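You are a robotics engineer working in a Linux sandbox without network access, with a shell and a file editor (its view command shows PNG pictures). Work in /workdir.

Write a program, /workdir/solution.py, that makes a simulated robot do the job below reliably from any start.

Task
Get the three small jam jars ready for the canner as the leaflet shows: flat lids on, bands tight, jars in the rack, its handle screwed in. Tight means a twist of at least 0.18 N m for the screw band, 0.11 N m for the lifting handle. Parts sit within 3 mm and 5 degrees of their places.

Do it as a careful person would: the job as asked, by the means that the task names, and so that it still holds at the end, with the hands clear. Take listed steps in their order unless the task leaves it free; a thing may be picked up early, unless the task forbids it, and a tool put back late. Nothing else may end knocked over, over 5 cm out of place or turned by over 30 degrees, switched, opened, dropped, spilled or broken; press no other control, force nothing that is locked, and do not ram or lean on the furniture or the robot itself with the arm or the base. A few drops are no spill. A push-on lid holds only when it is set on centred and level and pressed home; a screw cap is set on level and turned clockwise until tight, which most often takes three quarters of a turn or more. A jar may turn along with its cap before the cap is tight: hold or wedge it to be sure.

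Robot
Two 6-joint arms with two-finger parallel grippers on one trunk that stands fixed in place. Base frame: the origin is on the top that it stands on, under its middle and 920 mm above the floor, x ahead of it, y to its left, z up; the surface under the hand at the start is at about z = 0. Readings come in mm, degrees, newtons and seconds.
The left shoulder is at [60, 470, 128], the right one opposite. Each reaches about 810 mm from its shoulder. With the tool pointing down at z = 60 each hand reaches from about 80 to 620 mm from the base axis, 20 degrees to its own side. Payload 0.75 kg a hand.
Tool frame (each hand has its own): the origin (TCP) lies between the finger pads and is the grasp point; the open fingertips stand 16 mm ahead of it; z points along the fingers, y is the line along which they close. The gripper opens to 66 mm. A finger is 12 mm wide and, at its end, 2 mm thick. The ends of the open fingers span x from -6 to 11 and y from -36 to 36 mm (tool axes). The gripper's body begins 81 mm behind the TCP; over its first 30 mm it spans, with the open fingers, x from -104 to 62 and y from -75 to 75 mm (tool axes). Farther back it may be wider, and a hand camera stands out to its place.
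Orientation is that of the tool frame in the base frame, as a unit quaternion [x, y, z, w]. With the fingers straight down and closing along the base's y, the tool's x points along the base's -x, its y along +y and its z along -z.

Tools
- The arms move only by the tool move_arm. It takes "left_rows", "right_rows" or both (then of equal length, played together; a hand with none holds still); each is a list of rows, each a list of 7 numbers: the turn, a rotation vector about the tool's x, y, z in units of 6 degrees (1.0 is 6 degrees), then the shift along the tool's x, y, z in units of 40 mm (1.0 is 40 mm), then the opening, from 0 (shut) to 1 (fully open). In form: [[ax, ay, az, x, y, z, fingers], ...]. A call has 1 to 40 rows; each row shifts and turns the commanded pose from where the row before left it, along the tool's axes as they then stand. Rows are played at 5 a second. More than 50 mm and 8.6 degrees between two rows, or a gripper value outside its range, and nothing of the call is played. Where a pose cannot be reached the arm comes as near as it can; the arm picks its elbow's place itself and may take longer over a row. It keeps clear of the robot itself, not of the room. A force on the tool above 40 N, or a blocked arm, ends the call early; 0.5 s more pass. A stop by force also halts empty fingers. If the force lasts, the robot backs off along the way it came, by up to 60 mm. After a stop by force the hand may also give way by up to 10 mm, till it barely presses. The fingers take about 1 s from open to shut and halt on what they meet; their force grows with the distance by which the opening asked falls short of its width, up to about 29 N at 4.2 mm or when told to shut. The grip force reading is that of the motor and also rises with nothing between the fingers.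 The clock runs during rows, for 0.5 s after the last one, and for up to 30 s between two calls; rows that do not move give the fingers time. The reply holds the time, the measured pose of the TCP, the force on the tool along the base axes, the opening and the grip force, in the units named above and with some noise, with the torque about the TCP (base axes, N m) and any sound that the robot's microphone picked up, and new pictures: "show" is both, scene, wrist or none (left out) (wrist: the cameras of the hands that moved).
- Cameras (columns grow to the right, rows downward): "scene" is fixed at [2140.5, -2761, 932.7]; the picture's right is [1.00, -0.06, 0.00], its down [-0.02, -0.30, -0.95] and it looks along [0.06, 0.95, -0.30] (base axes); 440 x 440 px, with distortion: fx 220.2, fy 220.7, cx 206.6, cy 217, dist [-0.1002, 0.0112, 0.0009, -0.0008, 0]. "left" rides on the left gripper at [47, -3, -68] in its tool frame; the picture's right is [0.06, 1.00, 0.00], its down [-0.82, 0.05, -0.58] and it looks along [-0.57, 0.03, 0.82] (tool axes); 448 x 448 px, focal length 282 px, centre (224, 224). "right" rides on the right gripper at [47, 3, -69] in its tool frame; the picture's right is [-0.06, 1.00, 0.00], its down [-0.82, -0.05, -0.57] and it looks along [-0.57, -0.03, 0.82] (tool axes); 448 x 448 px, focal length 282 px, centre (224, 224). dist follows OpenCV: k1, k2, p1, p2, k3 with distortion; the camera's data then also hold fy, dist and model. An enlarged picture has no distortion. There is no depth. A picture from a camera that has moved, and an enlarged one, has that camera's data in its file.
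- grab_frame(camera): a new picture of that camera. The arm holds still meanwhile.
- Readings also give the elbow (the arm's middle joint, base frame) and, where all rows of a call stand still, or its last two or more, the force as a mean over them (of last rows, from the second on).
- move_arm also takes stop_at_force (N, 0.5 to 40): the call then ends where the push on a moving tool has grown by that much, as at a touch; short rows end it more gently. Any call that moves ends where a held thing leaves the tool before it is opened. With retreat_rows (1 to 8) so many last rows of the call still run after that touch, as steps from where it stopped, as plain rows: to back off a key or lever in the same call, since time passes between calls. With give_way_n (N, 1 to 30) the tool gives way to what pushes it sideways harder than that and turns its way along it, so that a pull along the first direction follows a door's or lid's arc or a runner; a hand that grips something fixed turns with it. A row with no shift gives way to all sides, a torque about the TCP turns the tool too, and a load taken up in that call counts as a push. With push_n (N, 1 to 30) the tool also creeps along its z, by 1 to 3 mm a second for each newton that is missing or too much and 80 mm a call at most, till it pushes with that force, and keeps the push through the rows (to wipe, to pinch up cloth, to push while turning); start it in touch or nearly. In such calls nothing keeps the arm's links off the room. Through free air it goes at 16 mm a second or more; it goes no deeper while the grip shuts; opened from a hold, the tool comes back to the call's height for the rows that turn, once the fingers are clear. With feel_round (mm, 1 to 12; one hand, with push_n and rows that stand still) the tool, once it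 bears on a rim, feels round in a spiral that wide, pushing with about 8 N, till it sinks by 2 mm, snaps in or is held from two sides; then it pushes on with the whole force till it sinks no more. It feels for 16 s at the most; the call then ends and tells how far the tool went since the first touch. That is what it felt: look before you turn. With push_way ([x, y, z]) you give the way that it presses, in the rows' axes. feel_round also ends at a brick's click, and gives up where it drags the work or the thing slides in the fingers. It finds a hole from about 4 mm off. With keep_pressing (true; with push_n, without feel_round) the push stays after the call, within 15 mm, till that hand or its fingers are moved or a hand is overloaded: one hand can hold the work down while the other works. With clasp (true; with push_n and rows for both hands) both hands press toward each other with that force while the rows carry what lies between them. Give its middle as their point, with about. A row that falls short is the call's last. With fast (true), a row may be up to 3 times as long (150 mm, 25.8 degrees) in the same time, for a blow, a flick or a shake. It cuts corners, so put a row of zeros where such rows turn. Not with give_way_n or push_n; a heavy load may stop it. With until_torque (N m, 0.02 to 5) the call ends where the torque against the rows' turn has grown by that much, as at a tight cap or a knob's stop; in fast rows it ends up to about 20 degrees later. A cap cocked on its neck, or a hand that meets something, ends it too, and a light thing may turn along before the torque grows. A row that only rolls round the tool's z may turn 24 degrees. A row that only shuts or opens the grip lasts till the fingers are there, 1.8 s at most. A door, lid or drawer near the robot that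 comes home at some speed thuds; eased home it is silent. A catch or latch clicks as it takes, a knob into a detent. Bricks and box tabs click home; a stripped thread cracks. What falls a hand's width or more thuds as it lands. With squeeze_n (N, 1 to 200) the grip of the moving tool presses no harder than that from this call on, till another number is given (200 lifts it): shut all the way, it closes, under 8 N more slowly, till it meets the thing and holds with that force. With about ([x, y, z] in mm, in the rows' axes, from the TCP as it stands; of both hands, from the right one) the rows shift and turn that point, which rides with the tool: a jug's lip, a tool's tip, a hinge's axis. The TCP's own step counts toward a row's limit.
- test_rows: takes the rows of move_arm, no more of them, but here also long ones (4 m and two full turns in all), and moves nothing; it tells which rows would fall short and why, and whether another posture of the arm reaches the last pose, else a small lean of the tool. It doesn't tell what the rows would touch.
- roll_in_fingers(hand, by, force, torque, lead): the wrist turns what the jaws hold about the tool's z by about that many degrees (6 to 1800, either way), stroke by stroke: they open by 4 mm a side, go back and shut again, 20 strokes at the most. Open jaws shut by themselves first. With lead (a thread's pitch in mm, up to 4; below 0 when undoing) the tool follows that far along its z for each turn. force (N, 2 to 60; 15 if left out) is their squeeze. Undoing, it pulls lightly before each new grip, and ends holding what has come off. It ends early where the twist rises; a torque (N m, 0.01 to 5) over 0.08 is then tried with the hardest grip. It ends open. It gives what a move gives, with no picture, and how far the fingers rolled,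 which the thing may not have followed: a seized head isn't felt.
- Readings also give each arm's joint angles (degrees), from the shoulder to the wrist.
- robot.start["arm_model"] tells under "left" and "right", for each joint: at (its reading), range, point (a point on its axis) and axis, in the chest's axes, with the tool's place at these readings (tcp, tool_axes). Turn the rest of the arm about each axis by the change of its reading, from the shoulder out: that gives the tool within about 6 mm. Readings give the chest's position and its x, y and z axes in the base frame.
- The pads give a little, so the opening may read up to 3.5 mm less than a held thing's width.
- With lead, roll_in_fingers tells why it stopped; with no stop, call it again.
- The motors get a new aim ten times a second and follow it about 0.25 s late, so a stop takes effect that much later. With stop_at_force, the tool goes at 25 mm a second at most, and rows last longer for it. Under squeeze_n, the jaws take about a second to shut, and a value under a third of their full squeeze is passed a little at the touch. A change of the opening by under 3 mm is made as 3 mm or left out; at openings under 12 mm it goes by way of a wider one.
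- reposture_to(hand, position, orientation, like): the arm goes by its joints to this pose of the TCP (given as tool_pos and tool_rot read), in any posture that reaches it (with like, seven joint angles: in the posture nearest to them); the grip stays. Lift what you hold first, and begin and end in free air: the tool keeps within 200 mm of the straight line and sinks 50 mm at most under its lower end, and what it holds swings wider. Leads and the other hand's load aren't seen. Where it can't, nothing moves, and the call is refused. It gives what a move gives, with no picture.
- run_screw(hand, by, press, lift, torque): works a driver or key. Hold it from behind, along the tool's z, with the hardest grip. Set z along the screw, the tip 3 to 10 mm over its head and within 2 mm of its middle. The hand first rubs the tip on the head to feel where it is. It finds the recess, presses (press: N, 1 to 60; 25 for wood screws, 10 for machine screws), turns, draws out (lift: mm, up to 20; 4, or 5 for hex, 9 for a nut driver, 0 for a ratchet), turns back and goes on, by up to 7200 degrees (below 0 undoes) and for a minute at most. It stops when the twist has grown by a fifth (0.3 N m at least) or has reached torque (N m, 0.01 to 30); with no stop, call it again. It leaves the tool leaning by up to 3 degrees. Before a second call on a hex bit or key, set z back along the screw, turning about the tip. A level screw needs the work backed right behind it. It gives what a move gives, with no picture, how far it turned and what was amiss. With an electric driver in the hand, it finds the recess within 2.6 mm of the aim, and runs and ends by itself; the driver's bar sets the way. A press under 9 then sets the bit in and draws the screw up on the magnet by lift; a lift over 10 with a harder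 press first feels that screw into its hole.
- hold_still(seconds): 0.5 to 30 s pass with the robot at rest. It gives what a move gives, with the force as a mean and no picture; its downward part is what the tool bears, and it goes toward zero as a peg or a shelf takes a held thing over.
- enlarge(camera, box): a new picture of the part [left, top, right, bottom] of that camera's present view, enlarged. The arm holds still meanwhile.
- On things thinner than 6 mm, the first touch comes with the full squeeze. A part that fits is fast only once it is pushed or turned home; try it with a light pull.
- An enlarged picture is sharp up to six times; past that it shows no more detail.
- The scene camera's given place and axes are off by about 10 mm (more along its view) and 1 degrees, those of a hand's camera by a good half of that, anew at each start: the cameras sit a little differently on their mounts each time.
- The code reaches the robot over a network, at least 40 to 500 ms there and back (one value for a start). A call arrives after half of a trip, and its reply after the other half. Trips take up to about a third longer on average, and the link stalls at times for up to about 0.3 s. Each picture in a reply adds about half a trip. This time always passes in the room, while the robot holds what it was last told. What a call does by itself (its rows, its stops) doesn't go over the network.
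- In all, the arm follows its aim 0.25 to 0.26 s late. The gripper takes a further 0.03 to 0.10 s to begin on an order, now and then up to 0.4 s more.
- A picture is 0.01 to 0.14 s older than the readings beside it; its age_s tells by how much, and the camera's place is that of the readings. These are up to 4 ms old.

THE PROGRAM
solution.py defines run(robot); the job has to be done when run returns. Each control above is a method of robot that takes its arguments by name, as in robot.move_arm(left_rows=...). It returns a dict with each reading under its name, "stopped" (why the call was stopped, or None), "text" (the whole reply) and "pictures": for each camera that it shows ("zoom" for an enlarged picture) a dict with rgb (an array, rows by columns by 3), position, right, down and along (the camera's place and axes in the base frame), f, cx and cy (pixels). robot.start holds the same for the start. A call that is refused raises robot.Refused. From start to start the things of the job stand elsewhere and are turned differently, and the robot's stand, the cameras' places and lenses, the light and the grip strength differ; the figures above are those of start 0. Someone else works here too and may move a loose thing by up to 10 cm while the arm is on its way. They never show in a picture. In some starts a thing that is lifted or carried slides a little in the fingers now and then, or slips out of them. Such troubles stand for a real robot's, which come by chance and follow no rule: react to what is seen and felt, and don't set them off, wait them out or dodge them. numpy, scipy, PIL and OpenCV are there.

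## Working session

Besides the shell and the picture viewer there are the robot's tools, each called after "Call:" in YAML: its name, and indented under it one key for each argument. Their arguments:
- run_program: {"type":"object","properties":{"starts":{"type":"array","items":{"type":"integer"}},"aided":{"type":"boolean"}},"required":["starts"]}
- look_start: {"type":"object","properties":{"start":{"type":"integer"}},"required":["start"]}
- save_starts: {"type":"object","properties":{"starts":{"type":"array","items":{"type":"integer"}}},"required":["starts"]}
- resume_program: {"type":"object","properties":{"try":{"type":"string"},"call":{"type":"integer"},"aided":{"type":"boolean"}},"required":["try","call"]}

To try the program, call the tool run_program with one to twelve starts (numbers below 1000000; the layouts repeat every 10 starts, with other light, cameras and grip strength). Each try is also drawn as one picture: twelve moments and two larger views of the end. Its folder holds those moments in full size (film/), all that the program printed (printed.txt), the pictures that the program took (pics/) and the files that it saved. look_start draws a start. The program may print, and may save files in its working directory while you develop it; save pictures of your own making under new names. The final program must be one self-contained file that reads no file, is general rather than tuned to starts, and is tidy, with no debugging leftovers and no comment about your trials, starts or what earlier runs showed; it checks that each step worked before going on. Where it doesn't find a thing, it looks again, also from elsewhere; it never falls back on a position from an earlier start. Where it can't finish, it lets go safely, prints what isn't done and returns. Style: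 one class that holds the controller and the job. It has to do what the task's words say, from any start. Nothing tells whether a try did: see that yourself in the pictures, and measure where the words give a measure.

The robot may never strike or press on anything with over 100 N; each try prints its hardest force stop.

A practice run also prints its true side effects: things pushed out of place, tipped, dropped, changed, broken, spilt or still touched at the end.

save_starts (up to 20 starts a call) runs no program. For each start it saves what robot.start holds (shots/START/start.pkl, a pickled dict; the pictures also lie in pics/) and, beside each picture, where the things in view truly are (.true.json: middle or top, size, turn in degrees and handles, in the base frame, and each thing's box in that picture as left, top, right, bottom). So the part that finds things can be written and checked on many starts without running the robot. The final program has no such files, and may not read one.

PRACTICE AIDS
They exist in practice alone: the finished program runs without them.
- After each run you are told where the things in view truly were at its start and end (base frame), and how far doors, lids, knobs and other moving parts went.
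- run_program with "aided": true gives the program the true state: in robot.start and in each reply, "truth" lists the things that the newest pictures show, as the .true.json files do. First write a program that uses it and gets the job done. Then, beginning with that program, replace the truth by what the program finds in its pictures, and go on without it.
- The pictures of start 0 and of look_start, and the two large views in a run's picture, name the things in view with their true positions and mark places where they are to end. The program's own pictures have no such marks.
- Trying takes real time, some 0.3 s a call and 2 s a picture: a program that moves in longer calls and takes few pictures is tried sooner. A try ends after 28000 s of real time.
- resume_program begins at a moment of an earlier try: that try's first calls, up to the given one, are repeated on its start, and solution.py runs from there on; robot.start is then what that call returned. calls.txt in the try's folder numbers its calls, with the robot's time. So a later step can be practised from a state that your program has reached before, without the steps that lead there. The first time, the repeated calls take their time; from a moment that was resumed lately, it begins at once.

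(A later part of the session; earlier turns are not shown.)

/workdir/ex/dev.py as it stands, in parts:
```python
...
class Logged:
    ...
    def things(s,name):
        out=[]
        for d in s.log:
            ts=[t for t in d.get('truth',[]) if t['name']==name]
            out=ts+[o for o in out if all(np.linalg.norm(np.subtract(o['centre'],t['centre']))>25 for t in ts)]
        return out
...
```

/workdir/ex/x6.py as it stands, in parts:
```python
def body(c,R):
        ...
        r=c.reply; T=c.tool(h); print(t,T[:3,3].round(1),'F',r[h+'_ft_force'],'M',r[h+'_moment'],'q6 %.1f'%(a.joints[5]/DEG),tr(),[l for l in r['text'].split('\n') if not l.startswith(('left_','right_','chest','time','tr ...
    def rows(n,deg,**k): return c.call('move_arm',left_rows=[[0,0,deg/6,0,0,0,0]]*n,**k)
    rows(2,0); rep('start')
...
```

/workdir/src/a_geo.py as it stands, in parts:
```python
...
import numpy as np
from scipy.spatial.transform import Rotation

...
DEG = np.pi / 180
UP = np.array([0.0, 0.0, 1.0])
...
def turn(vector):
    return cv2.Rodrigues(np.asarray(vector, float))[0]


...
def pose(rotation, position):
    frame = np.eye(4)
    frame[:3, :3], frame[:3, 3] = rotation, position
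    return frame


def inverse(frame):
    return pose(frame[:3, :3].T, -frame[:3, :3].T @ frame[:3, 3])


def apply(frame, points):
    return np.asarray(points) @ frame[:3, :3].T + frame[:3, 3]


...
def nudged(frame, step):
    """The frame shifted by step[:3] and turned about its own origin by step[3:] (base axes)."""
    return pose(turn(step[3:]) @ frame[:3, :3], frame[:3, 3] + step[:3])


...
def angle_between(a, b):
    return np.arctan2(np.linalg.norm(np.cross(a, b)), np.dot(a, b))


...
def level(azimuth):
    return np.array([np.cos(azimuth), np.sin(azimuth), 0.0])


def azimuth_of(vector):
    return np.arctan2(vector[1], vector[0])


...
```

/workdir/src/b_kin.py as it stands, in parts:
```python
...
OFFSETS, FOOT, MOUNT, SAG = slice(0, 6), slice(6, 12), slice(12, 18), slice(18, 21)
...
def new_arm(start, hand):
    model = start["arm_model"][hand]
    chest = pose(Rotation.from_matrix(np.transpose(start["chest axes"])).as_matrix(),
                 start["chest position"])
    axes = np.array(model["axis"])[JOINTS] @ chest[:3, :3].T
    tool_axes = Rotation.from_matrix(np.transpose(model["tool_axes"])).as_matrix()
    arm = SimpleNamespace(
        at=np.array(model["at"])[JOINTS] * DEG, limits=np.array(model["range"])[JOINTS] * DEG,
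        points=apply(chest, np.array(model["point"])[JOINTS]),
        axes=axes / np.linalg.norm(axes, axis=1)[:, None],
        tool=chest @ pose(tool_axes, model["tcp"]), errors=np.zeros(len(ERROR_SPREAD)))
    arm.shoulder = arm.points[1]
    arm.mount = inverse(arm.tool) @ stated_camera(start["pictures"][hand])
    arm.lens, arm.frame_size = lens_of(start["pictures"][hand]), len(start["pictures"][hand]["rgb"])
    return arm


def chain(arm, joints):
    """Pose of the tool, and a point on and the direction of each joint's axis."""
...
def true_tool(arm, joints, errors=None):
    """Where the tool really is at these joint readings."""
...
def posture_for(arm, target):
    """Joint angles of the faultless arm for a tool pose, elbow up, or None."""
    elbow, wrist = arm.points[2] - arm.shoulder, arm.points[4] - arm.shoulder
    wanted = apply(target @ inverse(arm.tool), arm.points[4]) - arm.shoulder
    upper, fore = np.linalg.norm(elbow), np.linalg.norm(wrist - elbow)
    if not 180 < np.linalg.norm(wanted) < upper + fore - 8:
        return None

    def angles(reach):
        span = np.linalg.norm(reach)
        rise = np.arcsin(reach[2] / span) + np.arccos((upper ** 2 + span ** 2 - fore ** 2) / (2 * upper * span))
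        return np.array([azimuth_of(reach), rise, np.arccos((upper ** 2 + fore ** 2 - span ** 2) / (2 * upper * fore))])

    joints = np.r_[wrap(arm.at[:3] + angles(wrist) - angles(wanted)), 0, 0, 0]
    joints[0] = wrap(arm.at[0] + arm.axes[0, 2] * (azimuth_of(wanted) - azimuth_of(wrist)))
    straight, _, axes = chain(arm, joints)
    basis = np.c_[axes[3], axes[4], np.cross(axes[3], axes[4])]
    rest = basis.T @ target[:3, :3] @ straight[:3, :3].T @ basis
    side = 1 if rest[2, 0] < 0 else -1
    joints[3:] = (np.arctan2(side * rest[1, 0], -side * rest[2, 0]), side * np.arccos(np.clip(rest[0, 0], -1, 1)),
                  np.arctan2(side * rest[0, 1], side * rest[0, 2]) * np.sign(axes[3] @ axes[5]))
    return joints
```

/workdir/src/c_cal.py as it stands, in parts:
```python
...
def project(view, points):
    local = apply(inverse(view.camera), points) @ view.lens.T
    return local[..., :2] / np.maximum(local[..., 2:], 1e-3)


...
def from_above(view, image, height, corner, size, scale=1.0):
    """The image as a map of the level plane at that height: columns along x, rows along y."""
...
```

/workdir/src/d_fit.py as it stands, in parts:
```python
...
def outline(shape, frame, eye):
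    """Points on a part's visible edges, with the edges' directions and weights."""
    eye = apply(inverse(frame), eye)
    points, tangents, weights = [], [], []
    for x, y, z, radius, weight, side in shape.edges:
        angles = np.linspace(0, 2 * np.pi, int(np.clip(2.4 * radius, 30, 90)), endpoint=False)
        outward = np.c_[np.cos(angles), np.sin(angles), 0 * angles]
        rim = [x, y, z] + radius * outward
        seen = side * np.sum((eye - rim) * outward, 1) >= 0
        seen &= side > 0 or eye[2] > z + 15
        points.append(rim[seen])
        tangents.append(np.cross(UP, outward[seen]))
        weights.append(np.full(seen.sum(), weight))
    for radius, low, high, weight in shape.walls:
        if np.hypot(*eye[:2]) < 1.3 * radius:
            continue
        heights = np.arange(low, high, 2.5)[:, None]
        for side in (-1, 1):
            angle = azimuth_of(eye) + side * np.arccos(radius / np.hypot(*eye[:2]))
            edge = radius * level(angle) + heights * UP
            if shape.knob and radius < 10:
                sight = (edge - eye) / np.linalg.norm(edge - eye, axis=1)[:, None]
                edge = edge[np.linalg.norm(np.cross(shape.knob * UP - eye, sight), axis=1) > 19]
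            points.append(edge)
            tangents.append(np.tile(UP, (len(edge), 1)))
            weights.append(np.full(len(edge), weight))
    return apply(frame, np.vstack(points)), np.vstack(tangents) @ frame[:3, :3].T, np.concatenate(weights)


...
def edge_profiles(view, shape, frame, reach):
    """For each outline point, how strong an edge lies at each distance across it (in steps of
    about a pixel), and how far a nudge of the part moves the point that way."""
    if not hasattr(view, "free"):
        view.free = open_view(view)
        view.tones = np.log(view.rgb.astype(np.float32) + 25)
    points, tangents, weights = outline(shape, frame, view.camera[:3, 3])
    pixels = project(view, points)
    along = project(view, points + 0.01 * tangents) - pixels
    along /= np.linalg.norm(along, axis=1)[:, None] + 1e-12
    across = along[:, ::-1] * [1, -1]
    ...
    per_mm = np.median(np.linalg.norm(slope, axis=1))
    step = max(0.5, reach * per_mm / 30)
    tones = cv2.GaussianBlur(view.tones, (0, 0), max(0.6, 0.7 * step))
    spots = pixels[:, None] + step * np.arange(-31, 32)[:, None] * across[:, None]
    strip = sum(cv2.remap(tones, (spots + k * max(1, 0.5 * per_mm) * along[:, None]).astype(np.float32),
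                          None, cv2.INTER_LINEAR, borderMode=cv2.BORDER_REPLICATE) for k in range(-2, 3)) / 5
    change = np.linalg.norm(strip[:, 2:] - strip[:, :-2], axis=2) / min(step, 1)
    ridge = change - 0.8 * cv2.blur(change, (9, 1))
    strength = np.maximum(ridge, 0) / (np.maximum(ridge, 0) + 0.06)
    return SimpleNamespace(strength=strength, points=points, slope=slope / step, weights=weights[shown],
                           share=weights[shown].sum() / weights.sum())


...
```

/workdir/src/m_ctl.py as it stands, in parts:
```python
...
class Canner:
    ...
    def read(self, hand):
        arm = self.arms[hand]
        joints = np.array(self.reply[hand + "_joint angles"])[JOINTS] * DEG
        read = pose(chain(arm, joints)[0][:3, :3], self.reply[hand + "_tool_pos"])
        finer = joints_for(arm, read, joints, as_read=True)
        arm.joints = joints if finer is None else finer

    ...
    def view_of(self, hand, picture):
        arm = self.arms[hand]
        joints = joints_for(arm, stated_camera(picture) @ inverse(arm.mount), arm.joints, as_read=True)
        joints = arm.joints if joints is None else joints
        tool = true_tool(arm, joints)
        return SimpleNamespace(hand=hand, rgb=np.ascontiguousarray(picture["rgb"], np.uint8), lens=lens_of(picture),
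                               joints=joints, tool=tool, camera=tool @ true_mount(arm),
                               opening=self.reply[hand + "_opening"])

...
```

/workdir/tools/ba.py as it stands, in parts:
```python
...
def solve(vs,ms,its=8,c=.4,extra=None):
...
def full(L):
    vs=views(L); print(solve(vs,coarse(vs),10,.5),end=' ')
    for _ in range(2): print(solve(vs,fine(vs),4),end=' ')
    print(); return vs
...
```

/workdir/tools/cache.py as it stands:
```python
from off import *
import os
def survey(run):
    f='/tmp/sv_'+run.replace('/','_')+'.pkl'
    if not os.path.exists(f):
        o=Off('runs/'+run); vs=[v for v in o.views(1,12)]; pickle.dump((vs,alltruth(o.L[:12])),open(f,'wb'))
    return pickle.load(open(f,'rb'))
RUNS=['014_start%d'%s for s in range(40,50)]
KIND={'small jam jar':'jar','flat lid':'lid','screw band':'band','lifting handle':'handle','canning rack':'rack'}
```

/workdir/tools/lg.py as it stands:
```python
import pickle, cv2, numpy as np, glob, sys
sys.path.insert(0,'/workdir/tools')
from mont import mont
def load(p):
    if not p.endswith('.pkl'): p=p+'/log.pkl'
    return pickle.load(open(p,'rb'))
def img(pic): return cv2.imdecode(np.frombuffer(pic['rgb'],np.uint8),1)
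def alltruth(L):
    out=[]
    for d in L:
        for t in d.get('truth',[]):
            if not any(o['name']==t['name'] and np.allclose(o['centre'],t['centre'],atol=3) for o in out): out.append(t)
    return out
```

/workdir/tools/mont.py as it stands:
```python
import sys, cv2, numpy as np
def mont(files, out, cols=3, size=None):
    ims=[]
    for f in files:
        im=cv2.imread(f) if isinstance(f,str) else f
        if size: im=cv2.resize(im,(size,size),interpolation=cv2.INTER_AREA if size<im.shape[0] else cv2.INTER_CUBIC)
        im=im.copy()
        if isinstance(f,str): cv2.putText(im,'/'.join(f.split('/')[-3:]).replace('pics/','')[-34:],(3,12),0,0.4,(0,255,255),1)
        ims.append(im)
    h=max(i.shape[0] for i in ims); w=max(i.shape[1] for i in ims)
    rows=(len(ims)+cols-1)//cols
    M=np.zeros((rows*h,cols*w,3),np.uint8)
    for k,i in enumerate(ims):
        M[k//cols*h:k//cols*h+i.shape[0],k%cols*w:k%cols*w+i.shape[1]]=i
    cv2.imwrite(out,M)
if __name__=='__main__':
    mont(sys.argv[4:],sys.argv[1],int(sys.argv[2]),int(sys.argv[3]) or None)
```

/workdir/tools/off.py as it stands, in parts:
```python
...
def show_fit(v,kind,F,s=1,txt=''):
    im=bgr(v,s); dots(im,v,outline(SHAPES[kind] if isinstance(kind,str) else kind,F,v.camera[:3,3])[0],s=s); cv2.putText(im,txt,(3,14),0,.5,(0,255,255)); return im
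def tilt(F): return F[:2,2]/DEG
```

View /workdir/v/a.png

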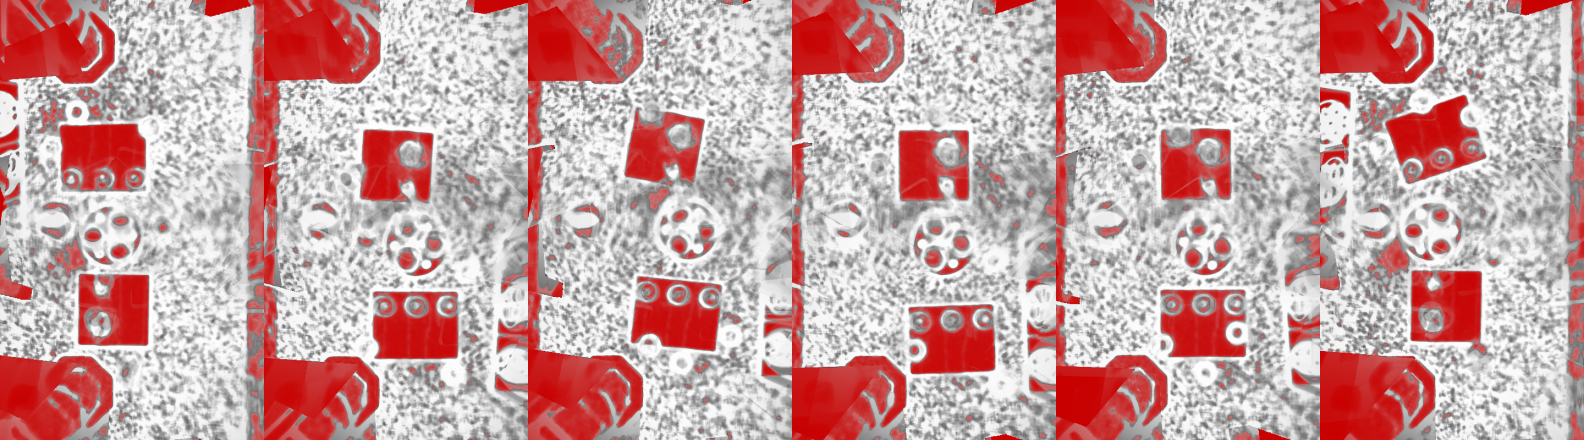

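```bash
cd /workdir; mkdir -p old; cp -r src old/src_ctx2; rm src/d_fit.py src/e_find.py
python3 - <<'E'
import re
s=open('src/b_kin.py').read()
s=s.replace('''    """Joint angles of the faultless arm for a tool pose, elbow up, or None."""''','''    """Rough joint readings for a tool pose, with elbow up and wrist bent down, or None."""''')
s=s.replace('''    side = 1 if rest[2, 0] < 0 else -1
    joints[3:] = (np.arctan2(side * rest[1, 0], -side * rest[2, 0]), side * np.arccos(np.clip(rest[0, 0], -1, 1)),
                  np.arctan2(side * rest[0, 1], side * rest[0, 2]) * np.sign(axes[3] @ axes[5]))
    return joints
''','''    joints[3:] = (np.arctan2(rest[1, 0], -rest[2, 0]), np.arccos(np.clip(rest[0, 0], -1, 1)),
                  np.arctan2(rest[0, 1], rest[0, 2]) * np.sign(axes[3] @ axes[5]))
    return joints - arm.errors[OFFSETS]


def strain(arm, target):
    """How awkward a tool pose is for the arm; infinite where it cannot be worked in."""
    joints = posture_for(arm, target)
    if joints is None:
        return np.inf
    spare = np.minimum(joints - arm.limits[:, 0], arm.limits[:, 1] - joints).min()
    if spare < 5 * DEG or joints[4] < 15 * DEG or abs(joints[3]) > 135 * DEG:
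        return np.inf
    return (np.exp(-spare / (10 * DEG)) + np.exp((25 * DEG - joints[2]) / (9 * DEG))
            + np.exp((15 * DEG - joints[4]) / (12 * DEG)) + 0.3 * joints[3] ** 2 + 0.03 * joints[5] ** 2)


def downwards(arm):
    """Change of the joint commands that adds a straight push down, for a mm of the tool's way."""
    tool, points, axes = chain(arm, arm.joints)
    levers = np.cross(axes, tool[:3, 3] - points)[:, 2]
    return -levers / (levers @ levers)


def clockwise(arm):
    """The joint motion that rolls a tool that points down clockwise, seen from above."""
    return np.eye(6)[5] * np.sign(arm.axes[5] @ arm.tool[:3, 2])
''')
s=s.replace("arm.shoulder = arm.points[1]","arm.shoulder = arm.points[1]")
open('src/b_kin.py','w').write(s)
E
cat > src/d_room.py <<'E'
# ---------------------------------------------------------------- the parts, and room for the hands

# A part's frame has its origin in the middle of its foot and z along its axis.
CUP_SPOTS = [48 * level(k * 120 * DEG) for k in range(3)]
RACK_FLOOR, CUP_RIM, BOSS_TOP, STUD_TOP = 8.0, 30.0, 24.0, 33.0
JAM_LEVEL, BOARD_TOP, POST_TOP = 68.0, 10.0, 24.0
WORK_AREA = np.array([[-70.0, -540.0], [460.0, 540.0]])    # the leaflet stands before or behind it
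# The bulk of each thing as cylinders: middle of the foot, radius, height.
BULK = {
    "jar": [(0, 0, 0, 28, 60), (0, 0, 60, 24.3, 16)],
    "lid": [(0, 0, 0, 24.6, 4)],
    "band": [(0, 0, 0, 28.4, 15)],
    "handle": [(0, 0, 0, 6.5, 101), (0, 0, 101, 16, 28)],
    "rack": [(0, 0, 0, 85, 7.6), (0, 0, 0, 9, BOSS_TOP)] + [(*spot, 34, CUP_RIM) for spot in CUP_SPOTS],
    "lid post": [(0, 0, -14, 13, 14)],
    "handle holder": [(0, 0, 0, 14.2, 30)],
    "trunk": [(0, 0, 0, 55, 20), (0, 0, 0, 48, 105), (-10, 0, 105, 25, 60), (-35, 0, 165, 25, 500)],
    "arm foot": [(0, 0, 0, 105, 25), (0, 0, 0, 65, 190)],
}


def solids_of(kind, frame):
    """Cylinders in the base frame as rows of foot, axis, radius and height."""
    return np.array([[*apply(frame, piece[:3]), *frame[:3, 2], *piece[3:]] for piece in BULK[kind]])


def distance_to(solids, points):
    """Each point's distance to the nearest solid; negative inside one."""
    feet, axes = solids[:, :3], solids[:, 3:6]
    along = points @ axes.T - np.sum(feet * axes, 1)
    across = np.sqrt(np.maximum(cdist(points, feet, "sqeuclidean") - along ** 2, 0)) - solids[:, 6]
    beyond = np.maximum(along - solids[:, 7], -along)
    outside = np.hypot(np.maximum(across, 0), np.maximum(beyond, 0))
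    return (outside + np.minimum(np.maximum(across, beyond), 0)).min(1, initial=500)


def hidden(solids, points, eye):
    """Which points have a solid between them and the eye."""
    sight = eye - points
    length = np.linalg.norm(sight, axis=1)[:, None]
    shares = np.minimum(np.r_[2:30:4, 30:200:10] / length, 1)
    samples = points[:, None] + shares[:, :, None] * sight[:, None]
    return (distance_to(solids, samples.reshape(-1, 3)).reshape(shares.shape) < -0.5).any(1)


def off_boards(boards, points):
    """Level distance of each point to the nearest board; negative over one."""
    gaps = [(np.abs(apply(inverse(frame), points)[:, :2]) - half).max(1) for frame, half in boards]
    return np.min(gaps + [np.full(len(points), 500)], 0)


def ground_height(boards, point):
    return BOARD_TOP * (off_boards(boards, np.array([point]))[0] < 0)


def box_skin(*ranges):
    grid = np.stack(np.meshgrid(*(np.linspace(low, high, 2 + (high - low) // 20) for low, high in ranges)), -1)
    grid = grid.reshape(-1, 3)
    return grid[np.any((grid == grid.min(0)) | (grid == grid.max(0)), 1)]


# Points of a hand in its tool frame, each with the distance that it keeps from things.
HAND_BODY = np.vstack(
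    [np.pad(box_skin(*box), ((0, 0), (0, 1)), constant_values=7) for box in (
        ((-32, 32), (-75, 75), (-100, -75)), ((25, 66), (-25, 25), (-111, -62)),
        ((-104, -32), (-50, 50), (-140, -95)))] + [[0, 0, z, 48] for z in range(-220, -120, 20)])


def hand_points(opening):
    fingers = [[x * (6 + 14 * share), side * (opening / 2 + y * (2 + 33 * share)), 16 - 71 * share, 1.5 + 3 * share]
               for share in np.linspace(0, 1, 8) for side in (-1, 1) for x in (-1, 0, 1) for y in (0, 1)]
    return np.vstack([fingers, HAND_BODY])


def load_points(kind, held):
    """Points of a held part in the tool frame, as for the hand."""
    rims = [radius * level(angle) + (z + rise) * UP for _, _, z, radius, height in BULK[kind]
            for rise in (0, height / 2, height) for angle in np.arange(10) * np.pi / 5]
    return np.c_[apply(held, rims), np.full(len(rims), 3)]


def arm_points(arm, joints, local):
    """The hand's points and the forearm's in the base frame, with their distances."""
    _, (_, _, elbow, _, wrist, _), _ = chain(arm, joints)
    return np.vstack([np.c_[apply(true_tool(arm, joints), local[:, :3]), local[:, 3]],
                      np.c_[np.linspace(wrist, elbow, 10), np.full(10, 55)]])


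def gaps_in(room, points):
    """How much more than its distance each point has to spare."""
    spots, (x, _, z, margin) = points[:, :3], points.T
    ground = np.minimum(z, np.maximum(z - BOARD_TOP, off_boards(room.boards, spots)))
    leaflet = 0.94 * (np.minimum(x - WORK_AREA[0, 0], WORK_AREA[1, 0] - x) + 0.36 * z)
    gaps = np.min([distance_to(room.solids, spots), 2.5 * ground - 1.5 * np.maximum(margin - 1.5, 0),
                   np.maximum(leaflet, z - 270)], 0) - margin
    if len(room.other) and np.linalg.norm(room.other[:, :3].mean(0) - spots.mean(0)) < 520:
        gaps = np.minimum(gaps, (cdist(spots, room.other[:, :3]) - room.other[:, 3]).min(1) - margin)
    return gaps


E
cat > src/e_fit.py <<'E'
# ---------------------------------------------------------------- fitting parts to pictures

# Edges as (x, y, z, radius, weight, side): a circle that is seen all round (side 0), only on
# the camera's side (1) or only on the far side (-1). Walls as (radius, low, high, weight).
# The middle is the height of what is seen best, the size a radius that takes in the edges.
SHAPES = {
    "jar": SimpleNamespace(
        edges=[(0, 0, JAM_LEVEL, 21.4, 1.5, 0), (0, 0, 0.8, 27.6, 0.7, 1), (0, 0, 73.5, 24.2, 0.4, -1)],
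        walls=[(28, 4, 54, 1)], middle=50, size=50),
    "lid": SimpleNamespace(edges=[(0, 0, 3.8, 24.6, 1, 0), (0, 0, 4, 9.4, 1, 0)], walls=[], middle=3, size=25),
    "band": SimpleNamespace(
        edges=[(0, 0, 15, 19.9, 1.5, 0), (0, 0, 15, 26.9, 0.6, 0), (0, 0, 13.8, 28.4, 0.8, 0),
               (0, 0, 0, 28.4, 0.6, 1)], walls=[(28.4, 2, 12, 1)], middle=12, size=30),
    "handle": SimpleNamespace(
        edges=[(0, 0, 129, 10.8, 1.5, 0)], walls=[(5, 35, 95, 1.5), (15.5, 106, 122, 0.4)], middle=90, size=60),
    "rack": SimpleNamespace(
        edges=[(0, 0, 7.6, 84.7, 0.7, 0), (0, 0, BOSS_TOP, 9, 1, 0)]
        + [(*spot[:2], CUP_RIM, radius, 1, 0) for spot in CUP_SPOTS for radius in (32, 34)]
        + [(*spot[:2], RACK_FLOOR, 29, 0.7, -1) for spot in CUP_SPOTS]
        + [(*(-58 / 48 * spot[:2]), 7.6, 9.1, 1, 0) for spot in CUP_SPOTS], walls=[], middle=20, size=88),
}
NOTHING = np.zeros((0, 8))


def outline(kind, frame, eye):
    """Points on a part's visible edges, with the edges' directions and weights."""
    eye = apply(inverse(frame), eye)
    points, tangents, weights = [], [], []
    for x, y, z, radius, weight, side in SHAPES[kind].edges:
        angles = np.linspace(0, 2 * np.pi, int(np.clip(2.4 * radius, 30, 90)), endpoint=False)
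        outward = np.c_[np.cos(angles), np.sin(angles), 0 * angles]
        rim = [x, y, z] + radius * outward
        near = np.sum((eye - rim) * outward, 1) >= 0
        seen = (near if side > 0 or eye[2] < z + 15 else ~near if side < 0 else near | True)
        points.append(rim[seen])
        tangents.append(np.cross(UP, outward[seen]))
        weights.append(np.full(seen.sum(), weight))
    for radius, low, high, weight in SHAPES[kind].walls:
        if np.hypot(*eye[:2]) < 1.3 * radius:
            continue
        for side in (-1, 1):
            angle = azimuth_of(eye) + side * np.arccos(radius / np.hypot(*eye[:2]))
            edge = radius * level(angle) + np.arange(low, high, 2.5)[:, None] * UP
            edge = edge[~hidden(solids_of(kind, np.eye(4))[1:], edge, eye) | (radius > 10)]
            points.append(edge)
            tangents.append(np.tile(UP, (len(edge), 1)))
            weights.append(np.full(len(edge), weight))
    return apply(frame, np.vstack(points)), np.vstack(tangents) @ frame[:3, :3].T, np.concatenate(weights)


def prepare(view):
    """Adds the log tones and the mask of the pixels that the hand's own fingers leave free."""
    view.tones = np.log(view.rgb.astype(np.float32) + 25)
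    view.free = np.ones(view.rgb.shape[:2], np.uint8)
    for side in (-1, 1):
        corners = [[x, side * (view.opening / 2 + y), z]
                   for z, width, thickness in ((17, 7, 4), (-40, 19, 31))
                   for x in (-width, width) for y in (-1, thickness)]
        pixels = np.clip(project(view, apply(view.tool, corners)), -2e4, 2e4)
        cv2.fillConvexPoly(view.free, cv2.convexHull(pixels.astype(np.int32)), 0)
    return view


def edge_profiles(view, kind, frame, reach, screens):
    """For each outline point, how strong an edge lies at each distance across it (in steps of
    about a pixel), and how far a nudge of the part moves the point that way."""
    eye = view.camera[:3, 3]
    points, tangents, weights = outline(kind, frame, eye)
    pixels = project(view, points)
    along = project(view, points + 0.01 * tangents) - pixels
    along /= np.linalg.norm(along, axis=1)[:, None] + 1e-12
    across = along[:, ::-1] * [1, -1]
    shown = cv2.remap(view.free, pixels[None].astype(np.float32), None, cv2.INTER_NEAREST)[0] > 0
    shown &= (points - eye) @ view.camera[:3, 2] > 20
    if len(screens) and shown.any():
        shown[shown] = ~hidden(screens, points[shown], eye)
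    if shown.sum() < 12:
        return None
    points, pixels, along, across = points[shown], pixels[shown], along[shown], across[shown]
    slope = np.stack([np.sum((project(view, points + 0.01 * axis) - pixels) * across, 1) / 0.01
                      for axis in np.eye(3)], 1)
    per_mm = np.median(np.linalg.norm(slope, axis=1))
    step = max(0.5, reach * per_mm / 30)
    tones = cv2.GaussianBlur(view.tones, (0, 0), max(0.6, 0.7 * step))
    spots = pixels[:, None] + step * np.arange(-31, 32)[:, None] * across[:, None]
    strip = sum(cv2.remap(tones, (spots + k * max(1, 0.5 * per_mm) * along[:, None]).astype(np.float32),
                          None, cv2.INTER_LINEAR, borderMode=cv2.BORDER_REPLICATE) for k in range(-2, 3)) / 5
    change = np.linalg.norm(strip[:, 2:] - strip[:, :-2], axis=2) / min(step, 1)
    ridge = np.maximum(change - 0.8 * cv2.blur(change, (9, 1)), 0)
    return SimpleNamespace(strength=ridge / (ridge + 0.06), points=points, slope=slope / step,
                           weights=weights[shown], share=weights[shown].sum() / weights.sum())


def edge_value(edges, steps, blur):
    """Mean edge strength under the outline after each of these steps, less their unlikeliness."""
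    table = cv2.GaussianBlur(edges.strength, (0, 1), blur, sigmaY=1e-3)
    table[:, [0, -1]] = table.mean()
    spots = np.clip(np.rint(steps @ edges.slope.T + 30), 0, 60).astype(int)
    return table[np.arange(len(table)), spots] @ edges.weights - 0.003 * np.sum((steps + edges.state) ** 2, 1)


def climb(edges, step):
    """Draws the outline on to the edges near it. Returns the value reached and the step."""
    for width in (3, 2.5, 2, 2, 1.5, 1.5, 1.2, 1.2, 1.2, 1.2):
        miss = np.arange(-30, 31) - (edges.slope @ step)[:, None]
        near = edges.strength ** 2 * np.exp(-0.5 * (miss / width) ** 2)
        gain = 150 * edges.weights / (near.sum(1) + 0.05 * width) / width ** 2
        step = step + np.linalg.solve(edges.slope.T * (gain * near.sum(1)) @ edges.slope + np.eye(6),
                                      1.3 * edges.slope.T @ (gain * np.sum(near * miss, 1)) - step - edges.state)
    return edge_value(edges, step[None], 0.6)[0], step


def fit_part(views, kind, guess, shift_spread, turn_spread, screens=NOTHING, axes=np.eye(3), pivot=None):
    """Fits a part's edges to the views, where the screens do not hide them. The spreads say how
    far it may be from the guess, along and about the axes. Returns its frame and a score."""
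    spread = np.zeros((6, 6))
    spread[:3, :3], spread[3:, 3:] = axes * shift_spread, axes * turn_spread
    middle = pose(np.eye(3), (SHAPES[kind].middle if pivot is None else pivot) * UP)
    state, frame = np.zeros(6), guess
    reach = 2.2 * max(shift_spread) + 25 * max(turn_spread) + 2
    draws = np.random.default_rng(0).normal(size=(1500, 6))
    for stage, reach in enumerate([reach, max(reach / 3, 2.5), 2.0, 1.5]):
        profiles = [p for p in (edge_profiles(view, kind, frame, reach, screens) for view in views) if p]
        if not profiles:
            return guess, 0.0
        strength, points, slope, weights = (np.concatenate([getattr(p, name) for p in profiles])
                                            for name in ("strength", "points", "slope", "weights"))
        slope = np.c_[slope, np.cross(points - (frame @ middle)[:3, 3], slope)] @ spread
        edges = SimpleNamespace(strength=strength, slope=slope, weights=weights / weights.sum(), state=state)
        starts = np.zeros((1, 6))
        if stage < 2:
            scatter = np.linalg.inv(np.eye(6) + slope.T @ slope / len(slope) / 8 ** 2)
            starts = np.vstack([starts, draws @ np.linalg.cholesky(scatter).T])
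            starts = starts[np.argsort(-edge_value(edges, starts, 1.5))[:4]]
        score, step = max((climb(edges, start) for start in starts), key=lambda result: result[0])
        state = state + step
        frame = nudged(guess @ middle, spread @ state) @ inverse(middle)
    return frame, score * min(1, 4 * max(p.share for p in profiles))


E
cat > src/f_find.py <<'E'
# ---------------------------------------------------------------- finding parts

CELL = 1.5
GRID = WORK_AREA[0] - 30, tuple(int(count) for count in (np.ptp(WORK_AREA, axis=0) + 60) / CELL)


def colours(view):
    """How jam-coloured, how red and how smooth each pixel is, from 0 to 1."""
    red, green, blue = cv2.split(cv2.GaussianBlur(np.log(view.rgb.astype(np.float32) + 6), (0, 0), 1))
    purple, warm = (tone - np.median(tone[view.free > 0]) for tone in (red + blue - 2 * green, red - green))
    grey = view.tones.mean(2)
    grain = np.abs(cv2.GaussianBlur(grey, (0, 0), 0.8) - cv2.GaussianBlur(grey, (0, 0), 2.5))
    grain = cv2.medianBlur(np.clip(grain * 2000, 0, 255).astype(np.uint8), 9).astype(np.float32)
    bright = red - np.median(red[view.free > 0])
    return np.clip(cv2.merge([purple / 0.25 - 0.3, np.minimum(warm / 0.3 - 1, bright / 0.3 + 1.5),
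                              1 - grain / float(np.percentile(grain[view.free > 0], 70) + 1)]), 0, 1)


def sight_weight(view, height):
    """How well a view shows each cell of a level plane."""
    (corner, size), eye = GRID, view.camera[:3, 3]
    x, y = (np.float32(corner[k] - eye[k]) + CELL * np.arange(size[k], dtype=np.float32) for k in (0, 1))
    drop = float(max(eye[2] - height, 1))
    steepness = drop ** 2 / (drop ** 2 + x ** 2 + y[:, None] ** 2)
    return steepness ** 2 * from_above(view, view.free, height, *GRID, CELL)


def colour_map(views, channel, height, power):
    """For each cell, how well the views agree on one of the colours there at that height."""
    total, seen = 0.0, 0.1 ** power
    for view in views:
        if not hasattr(view, "colours"):
            view.colours = colours(view)
        weight = sight_weight(view, height) ** (power / 2)
        total = total + weight * from_above(view, view.colours[..., channel], height, *GRID, CELL)
        seen = seen + weight
    return total / seen


def ring_map(views, radii, height):
    """For each cell, how well the views agree on circles round it at that height."""
    across, seen = np.zeros((2, *GRID[1][::-1]), np.float32), 0.0
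    for view in views:
        weight = sight_weight(view, height)
        flat = cv2.GaussianBlur(from_above(view, view.tones, height, *GRID, CELL), (0, 0), 0.7)
        dx, dy = (cv2.Sobel(flat, -1, *order) / 8 for order in ((1, 0), (0, 1)))
        xx, yy, xy = (cv2.transform(a * b, np.ones((1, 3))) for a, b in ((dx, dx), (dy, dy), (dx, dy)))
        across += np.array([xx - yy, 2 * xy]) * cv2.erode(weight, np.ones((5, 5))) / (xx + yy + 0.02 ** 2)
        seen = seen + weight
    span = int(max(radii) / CELL) + 3
    y, x = CELL * np.mgrid[-span:span + 1, -span:span + 1]
    rings = [np.exp(-0.5 * ((np.hypot(x, y) - radius) / 1.1) ** 2) for radius in radii]
    rings = sum(ring / ring.sum() for ring in rings) / len(rings)
    total = sum(cv2.filter2D(field, -1, rings * wave(2 * np.arctan2(y, x)))
                for field, wave in zip(across, (np.cos, np.sin)))
    return total / (cv2.filter2D(seen, -1, rings) + 0.15)


def cell_of(point):
    return tuple(int(round(value)) for value in (np.asarray(point[:2]) - GRID[0]) / CELL)


def peaks(score, floor, count, spacing, taken=NOTHING):
    """Where the map's summits lie that are above the floor and not on a solid, best first."""
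    score, found = score.copy(), []
    for solid in taken:
        cv2.circle(score, cell_of(solid), int(solid[6] / CELL), 0, -1)
    while score.max() > floor and len(found) < count:
        row, column = np.unravel_index(score.argmax(), score.shape)
        found.append(np.r_[GRID[0] + CELL * np.array([column, row]), 0])
        cv2.circle(score, cell_of(found[-1]), int(spacing / CELL), 0, -1)
    return found


def best_views(views, point, count=5):
    """The views that show a point best."""
    def worth(view):
        sight = point - view.camera[:3, 3]
        spots = project(view, point + 20 * np.array([level(angle) for angle in np.arange(6) * np.pi / 3]))
        free = cv2.remap(view.free, spots[None].astype(np.float32), None, cv2.INTER_NEAREST).mean()
        return free * (sight @ view.camera[:3, 2] > 0) * -sight[2] / (sight @ sight)
    return sorted(views, key=worth, reverse=True)[:count]


def find_boards(views, taken):
    """The two boards, as the large smooth patches on the speckled top: frames and half sizes."""
    smooth = (colour_map(views, 2, BOARD_TOP / 2, 4) > 0.7).astype(np.uint8)
    for solid in taken:
        cv2.circle(smooth, cell_of(solid), int((solid[6] + 12) / CELL), 0, -1)
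    smooth = cv2.morphologyEx(smooth, cv2.MORPH_OPEN, np.ones((3, 3)))
    boards = []
    for contour in cv2.findContours(smooth, cv2.RETR_EXTERNAL, cv2.CHAIN_APPROX_SIMPLE)[0]:
        middle, size, angle = cv2.minAreaRect(contour)
        middle = GRID[0] + CELL * np.array(middle)
        if min(size) * CELL > 110 and np.all((WORK_AREA[0] + 90 < middle) & (middle < WORK_AREA[1] - 90)):
            boards.append((pose(turn(angle * DEG * UP), [*middle, 0]), np.array(size) * CELL / 2 + 6))
    return boards


def lying(kind, middle, azimuth):
    """The frame of a part on its side, with the middle of its axis at that point."""
    rotation = turn(azimuth * UP) @ turn([0, np.pi / 2, 0])
    return pose(rotation, middle - rotation[:, 2] * sum(BULK[kind][-1][2::2]) / 2)


def find_rack(views, taken, yaw):
    """The rack's frame, turned as near to the given yaw as its three cups allow, and its score."""
    fits = []
    for spot in peaks(ring_map(views, (84.7,), 7.6), 0.05, 3, 60, taken):
        near = best_views(views, spot, 4)
        fits += [fit_part(near, "rack", pose(turn((yaw + step * DEG) * UP), spot), [2, 2, 0.5], [0, 0, 0.12])
                 for step in (-45, -15, 15, 45)]
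    return max(fits, key=lambda fit: fit[1], default=(None, 0))


def guesses(views, kind, boards, taken):
    """Frames in which a loose part of this kind may be, a list for each likely spot."""
    def upright(spot, height):
        return pose(np.eye(3), [*spot[:2], height])

    def on_side(spot, radius):
        return [lying(kind, spot + (ground_height(boards, spot) + radius) * UP, angle * DEG)
                for angle in range(0, 360, 30)]

    if kind == "handle":
        standing, fallen = (cv2.GaussianBlur(colour_map(views, 1, height, 1), (0, 0), 5) for height in (128, 20))
        return [[upright(spot, BOARD_TOP)] for spot in peaks(standing, 0.15, 2, 50, taken)]
    if kind == "jar":
        jam = cv2.GaussianBlur(colour_map(views, 0, 30, 1), (0, 0), 9)
        mouths = np.max([ring_map(views, (21.4, 24.5), JAM_LEVEL + rise) for rise in (1, 6, 11)], 0)
        mouths = peaks(mouths, 0.25, 6, 40, taken)
        return [[upright(mouth, ground_height(boards, spot)) for mouth in mouths if np.linalg.norm(mouth - spot) < 30]
                or on_side(spot, 28) for spot in peaks(jam, 0.3, 5, 55, taken)]
    radii, top, feet = ((9.4, 24.6), 3.8, (0, BOARD_TOP, POST_TOP)) if kind == "lid" else ((19.9, 28), 14.5, (0, 5, 10))
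    maps = np.array([ring_map(views, radii, top + foot) for foot in feet])
    return [[upright(spot, feet[maps[(slice(None), *cell_of(spot)[::-1])].argmax()])]
            for spot in peaks(maps.max(0), 0.2, 8, 35, taken)]


def find_loose(views, boards, taken):
    """All that looks like a loose part, as (score, kind, frame), best first and one at a spot."""
    fits = []
    for kind in ("jar", "lid", "band", "handle"):
        for frames in guesses(views, kind, boards, taken):
            near = best_views(views, apply(frames[0], SHAPES[kind].middle * UP))
            tilt = {"jar": 0.15, "band": 0.15}.get(kind, 0.03)
            frame, score = max((fit_part(near, kind, frame, [3, 3, 2], [tilt, tilt, 0], axes=frame[:3, :3])
                                for frame in frames), key=lambda fit: fit[1])
            fits.append((score, kind, frame))
    return sorted(fits, key=lambda fit: -fit[0])


E
sed -i 's/^from scipy.spatial.transform import Rotation/from scipy.spatial.distance import cdist\nfrom scipy.spatial.transform import Rotation/' src/a_geo.py
sed -i 's/return SimpleNamespace(hand=hand, rgb/return prepare(SimpleNamespace(hand=hand, rgb/; s/opening=self.reply\[hand + "_opening"\])$/opening=self.reply[hand + "_opening"]))/' src/m_ctl.py
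cd tools; sed -i 's/outline(SHAPES\[kind\] if isinstance(kind,str) else kind,/outline(kind,/' off.py; sed -i "s#Off('runs/'#Off('/workdir/runs/'#" cache.py
cat > det2.py <<'E'
from cache import *
import time
FIX=np.vstack([solids_of('trunk',np.eye(4))]+[solids_of('arm foot',pose(np.eye(3),[60,y,0])) for y in(470,-470)])
H={'jar':38,'lid':2.2,'band':7.5,'handle':64.5,'rack':16}
def match(T,kind,F):
    p=apply(F,H[kind]*UP)+[4,2,0]
    t=min(T,key=lambda t:np.linalg.norm((t['centre']-p)[:2])+(1000 if t['name'] not in KIND else 0)); d=p-t['centre']
    if KIND[t['name']]==kind and np.linalg.norm(d[:2])<15: return '*[%.0f %.0f %.0f t%.0f/%s]'%(*d,angle_between(F[:3,2],UP)/DEG,t.get('tilt'))
    return '('+(KIND[t['name']] if np.linalg.norm(d[:2])<50 else '%d,%d'%tuple(p[:2]))+')'
for run in sys.argv[1:]:
    vs,T=survey(run if '_' in run else '014_start'+run); t0=time.time()
    for v in vs: prepare(v)
    rack,s=find_rack(vs,FIX,0); t1=time.time(); taken=np.vstack([FIX,solids_of('rack',rack)]); B=find_boards(vs,taken)
    print('==',run,'rack %.2f'%s,match(T,'rack',rack),'yaw %.0f'%(azimuth_of(rack[:3,0])/DEG),[(b[0][:2,3].round(),(2*b[1]).round()) for b in B])
    L=find_loose(vs,B,taken)
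    for k in('jar','lid','band','handle'): print('  ',k,*['%.2f%s'%(s,match(T,k,F)) for s,kk,F in L if kk==k])
    print('   t %.1f %.1f'%(t1-t0,time.time()-t1))
E
export OMP_NUM_THREADS=1; (python3 det2.py 40 41 42 43 44 > /tmp/a.txt 2>&1 &  python3 det2.py 45 46 47 48 49 > /tmp/b.txt 2>&1; wait); cat /tmp/a.txt /tmp/b.txt
```

```text
== 40 rack 0.55 *[0 0 -2 t0/0] yaw -57 [(array([160., 199.]), array([242., 190.])), (array([ 186., -243.]), array([200., 202.]))]
   jar 0.61*[3 1 -0 t1/0] 0.58(-44,-437) 0.58*[1 5 2 t11/0] 0.55*[1 2 0 t1/0] 0.39(-70,-170)
   lid 0.76*[0 0 1 t1/0] 0.74*[-0 1 1 t1/0] 0.68*[-0 -0 0 t0/0] 0.47(band) 0.40(band) 0.39(band) 0.27(jar) 0.25(handle)
   band 0.72*[-1 -0 -1 t1/0] 0.65*[-1 -0 -1 t5/0] 0.63*[-1 1 -1 t12/11] 0.35(lid) 0.32(lid) 0.31(jar) 0.30(jar) 0.29(lid)
   handle 0.69*[2 2 -1 t1/0] 0.38(-96,285)
   t 5.0 7.1
== 41 rack 0.57 *[-2 5 -2 t0/0] yaw -9 [(array([202., 138.]), array([140., 172.])), (array([ 250., -283.]), array([190., 238.]))]
   jar 0.66*[-2 5 -0 t1/0] 0.54*[-4 1 -1 t10/0] 0.46*[-3 9 1 t10/0] 0.42(-96,-207) 0.31(-91,176)
   lid 0.77*[-2 5 1 t2/0] 0.75*[-1 5 1 t1/0] 0.70*[-1 5 1 t2/0] 0.43(band) 0.38(band) 0.33(band) 0.32(jar) 0.29(handle)
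   band 0.73*[-2 5 -2 t2/0] 0.72*[-2 5 -2 t3/0] 0.68*[-2 5 -1 t1/0] 0.36(jar) 0.28(lid) 0.26(jar) 0.26(lid) 0.23(lid)
   handle 0.66*[-2 5 -1 t0/0] 0.21(462,-382)
   t 4.3 7.4
== 42 rack 0.58 *[6 4 -2 t0/0] yaw -59 [(array([109., 191.]), array([190., 242.])), (array([ 166., -230.]), array([200., 203.]))]
   jar 0.59*[10 4 -0 t0/0] 0.58*[12 4 0 t1/0] 0.51*[6 0 -2 t6/0] 0.36(-88,204)
   lid 0.67*[4 4 1 t1/0] 0.65*[3 3 1 t0/0] 0.62*[3 2 1 t3/0] 0.50(band) 0.42(band) 0.41(band) 0.32(jar) 0.29(jar)
   band 0.70*[2 4 -2 t1/0] 0.70*[1 2 -1 t1/0] 0.45*[3 1 -3 t1/17] 0.34(lid) 0.31(jar) 0.31(lid) 0.30(lid) 0.29(jar)
   handle 0.71*[9 3 -0 t1/0] 0.33(-69,265)
   t 4.9 7.0
== 43 rack 0.59 *[5 3 -2 t0/0] yaw -3 [(array([200., 148.]), array([125., 197.])), (array([ 286., -327.]), array([241., 192.]))]
   jar 0.70*[3 2 -2 t13/12] 0.61*[4 2 -2 t1/0] 0.55*[7 2 -1 t6/0]
   lid 0.83*[6 2 0 t1/0] 0.78*[5 3 0 t1/0] 0.78*[6 2 0 t1/0] 0.53(band) 0.42(band) 0.36(jar) 0.35(jar) 0.34(band)
   band 0.74*[5 3 -1 t2/0] 0.72*[5 3 -1 t1/0] 0.72*[6 3 -1 t2/0] 0.35(jar) 0.33(320,232) 0.28(lid) 0.28(lid) 0.26(lid)
   handle 0.68*[4 2 -0 t0/0]
   t 4.6 6.2
== 44 rack 0.61 *[-1 -2 -2 t0/0] yaw -0 [(array([183., 152.]), array([198., 152.])), (array([ 248., -304.]), array([242., 192.]))]
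   jar 0.60*[1 -1 1 t1/0] 0.58*[2 1 0 t12/8] 0.50*[5 -2 1 t14/12] 0.43(-98,-205)
   lid 0.82*[-2 -2 1 t1/0] 0.81*[-2 -1 1 t1/0] 0.76*[-2 -1 1 t0/0] 0.47(band) 0.35(band) 0.35(band) 0.28(handle) 0.24(294,213)
   band 0.74*[-3 -3 -1 t1/0] 0.72*[-3 -2 -1 t0/0] 0.72*[-3 -1 -1 t1/0] 0.37(jar) 0.30(lid) 0.28(lid) 0.28(jar) 0.24(lid)
   handle 0.74*[0 -1 -0 t0/0] 0.25(463,-428)
   t 4.7 6.8
== 45 rack 0.52 *[11 1 -2 t0/0] yaw -0 [(array([212., 147.]), array([201., 199.])), (array([ 263., -288.]), array([192., 240.]))]
   jar 0.64*[13 -0 -1 t1/0] 0.63*[11 -2 -0 t10/0] 0.51*[10 0 -2 t11/18] 0.35(jar) 0.30(-46,499)
   lid 0.71*[10 -0 1 t2/0] 0.70*[10 -1 1 t3/0] 0.70*[10 0 1 t1/0] 0.47(band) 0.47(band) 0.38(band) 0.37(jar) 0.24(handle)
   band 0.74*[10 -1 -2 t1/0] 0.70*[11 -1 -2 t1/0] 0.52*[9 -0 -6 t3/15] 0.38(jar) 0.35(jar) 0.26(lid) 0.26(lid) 0.26(lid)
   handle 0.65*[12 -1 -0 t1/0]
   t 4.9 8.1
== 46 rack 0.59 *[4 1 -2 t0/0] yaw 60 [(array([130., 170.]), array([242., 189.])), (array([ 159., -246.]), array([202., 200.]))]
   jar 0.61*[5 3 0 t10/0] 0.60*[3 1 -1 t1/0] 0.44*[-0 4 2 t90/90] 0.40(-78,-194)
   lid 0.73*[5 1 0 t1/0] 0.72*[5 2 1 t1/0] 0.68*[5 2 0 t1/0] 0.48(band) 0.46(band) 0.40(band) 0.36(39,-318) 0.29(jar)
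   band 0.70*[6 2 -0 t1/0] 0.67*[5 3 -1 t12/11] 0.67*[6 1 -1 t14/13] 0.35(jar) 0.34(lid) 0.32(jar) 0.31(lid) 0.29(lid)
   handle 0.66*[3 1 -0 t0/0] 0.36(-89,295)
   t 4.8 8.0
== 47 rack 0.60 *[7 1 -2 t0/0] yaw -59 [(array([165., 218.]), array([243., 193.])), (array([ 193., -236.]), array([204., 200.]))]
   jar 0.60*[8 4 -1 t3/0] 0.59*[9 1 -0 t1/0] 0.57*[10 2 -1 t14/13] 0.39(-96,135)
   lid 0.65*[7 2 1 t1/0] 0.64*[6 1 1 t1/0] 0.62*[6 2 1 t1/0] 0.40(band) 0.39(band) 0.38(band) 0.32(-94,299) 0.26(jar)
   band 0.67*[6 -0 -0 t10/10] 0.65*[6 1 -1 t14/14] 0.65*[6 2 -2 t3/0] 0.29(lid) 0.28(jar) 0.24(lid) 0.21(lid) 0.17(handle)
   handle 0.73*[8 1 -0 t0/0] 0.32(-63,284)
   t 4.9 7.0
== 48 rack 0.58 *[5 5 -2 t0/0] yaw 2 [(array([240., 149.]), array([198., 185.])), (array([ 258., -282.]), array([240., 192.]))]
   jar 0.65*[3 5 -1 t1/0] 0.58*[3 5 -1 t8/0] 0.56*[4 5 -1 t5/0] 0.54(-34,433) 0.33(-68,173)
   lid 0.74*[6 5 1 t2/0] 0.73*[6 5 1 t2/0] 0.72*[6 4 1 t1/0] 0.45(band) 0.40(band) 0.34(489,-228) 0.33(jar) 0.33(band)
   band 0.72*[7 6 -1 t1/0] 0.72*[6 5 -2 t1/0] 0.72*[7 5 -1 t1/0] 0.35(jar) 0.35(jar) 0.26(lid) 0.25(lid) 0.24(lid)
   handle 0.69*[3 5 -1 t0/0] 0.42(493,-216)
   t 5.0 7.3
== 49 rack 0.59 *[9 1 -2 t0/0] yaw -2 [(array([220., 196.]), array([201., 200.])), (array([ 254., -257.]), array([192., 240.]))]
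   jar 0.63*[9 1 -1 t1/0] 0.59*[10 2 0 t1/0] 0.50*[10 2 -0 t88/90] 0.40(-76,-193) 0.29(-91,-492)
   lid 0.84*[9 1 1 t1/0] 0.79*[8 1 1 t1/0] 0.78*[8 1 1 t1/0] 0.47(band) 0.42(band) 0.37(326,307) 0.37(band) 0.24(handle)
   band 0.74*[7 2 -1 t1/0] 0.73*[8 1 -1 t1/0] 0.73*[8 1 -1 t1/0] 0.33(jar) 0.29(lid) 0.26(lid) 0.26(lid) 0.21(handle)
   handle 0.67*[9 1 -0 t0/0]
   t 4.3 8.4
```

```bash
cd /workdir/tools; python3 - <<'E'
from lg import *
import glob
seen=set()
for f in sorted(glob.glob('../runs/*/log.pkl')):
    if '005_' in f or '014_' in f: continue
    for d in load(f):
        s=d.get('stopped')
        if s and s[:25] not in seen: seen.add(s[:25]); print(f[8:18],d.get('n'),repr(s[:330]))
L=load('../runs/015_start0'); d=[d for d in L if d['call']=='move_arm'][-6]; print(d['text'][:1200]); print([k for k in d])
print([t for t in alltruth(L)][:3])
E
```

```text
006_start2 14 'stopped in row 5 (left hand): the force on the tool passed its limit at 64 N (the readings are from after the stop) (hand on the other arm); the commanded pose is now the measured one'
006_start2 14 'stopped in row 5 (right hand): the force on the tool passed its limit at 66 N (the readings are from after the stop) (hand on the other arm); the commanded pose is now the measured one'
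009_start0 107 'the grip shut on nothing'
015_start0 204 'stopped in row 3 (left hand): the held thing left the tool; the commanded pose is now the measured one'
016_start0 241 'stopped in row 3 (right hand): the torque grew by the amount asked; the commanded pose is now the measured one'
017_start0 316 'stopped in row 13 (right hand): the torque grew by the amount asked; the commanded pose is now the measured one'
time_s: 342.5
left_tool_pos: [174.9, 17.6, 214.8]
left_tool_rot: [0.584, 0.812, -0.002, 0.027]
left_ft_force: [0.9, 0.2, -0.8]
left_moment: [0.18, -0.02, 0.04]
left_opening: 0.0
left_grip_force: 6.7
left_joint angles: [76.5, 20.2, 0.0, 65.0, -1.8, 92.4, 4.9]
left_elbow: [96.9, 315.0, 389.0]
right_tool_pos: [213.1, 21.8, 160.7]
right_tool_rot: [-0.569, 0.374, 0.613, 0.401]
right_ft_force: [-0.6, -1.2, 0.3]
right_moment: [0.18, 0.01, 0.2]
right_opening: 52.8
right_grip_force: 27.6
right_joint angles: [53.1, 26.4, 0.0, 111.9, 115.6, 74.1, -143.0]
right_elbow: [172.1, -320.9, 370.0]
left joints allow a turn about the tool's z of: [180.0, -170.0]
chest position: [0.1, -0.0, 127.9]
chest axes: [[1.0, 0.0, 0.0], [0.0, 1.0, 0.0], [0.0, 0.0, 1.0]]
stopped in row 3 (left hand): the held thing left the tool; the commanded pose is now the measured one
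['stopped', 'text', 'time_s', 'left_tool_pos', 'left_tool_rot', 'left_ft_force', 'left_moment', 'left_opening', 'left_grip_force', 'left_joint angles', 'left_elbow', 'right_tool_pos', 'right_tool_rot', 'right_ft_force', 'right_moment', 'right_opening', 'right_grip_force', 'right_joint angles', 'right_elbow', "left joints allow a turn about the tool's z of", 'chest position', 'chest axes', 'stopped in row 3 (left hand)', 'truth', 'pics', 'call', 'args', 'n', 'tag', 'before', 'errors']
[{'name': 'canning rack', 'centre': [157.0, -18.0, 17.0], 'size': [170.0, 170.0, 33.0], 'yaw': 93.0, 'tilt': 0, 'foot_top_z': [0.0, 33.0]}, {'name': 'small jam jar', 'centre': [327.0, -220.0, 38.0], 'size': [56.0, 56.0, 76.0], 'yaw': -46.0, 'tilt': 0, 'foot_top_z': [0.0, 76.0]}, {'name': 'small jam jar', 'centre': [20.0, -191.0, 38.0], 'size': [56.0, 56.0, 76.0], 'yaw': 45.0, 'tilt': 0, 'foot_top_z': [0.0, 76.0]}]
```

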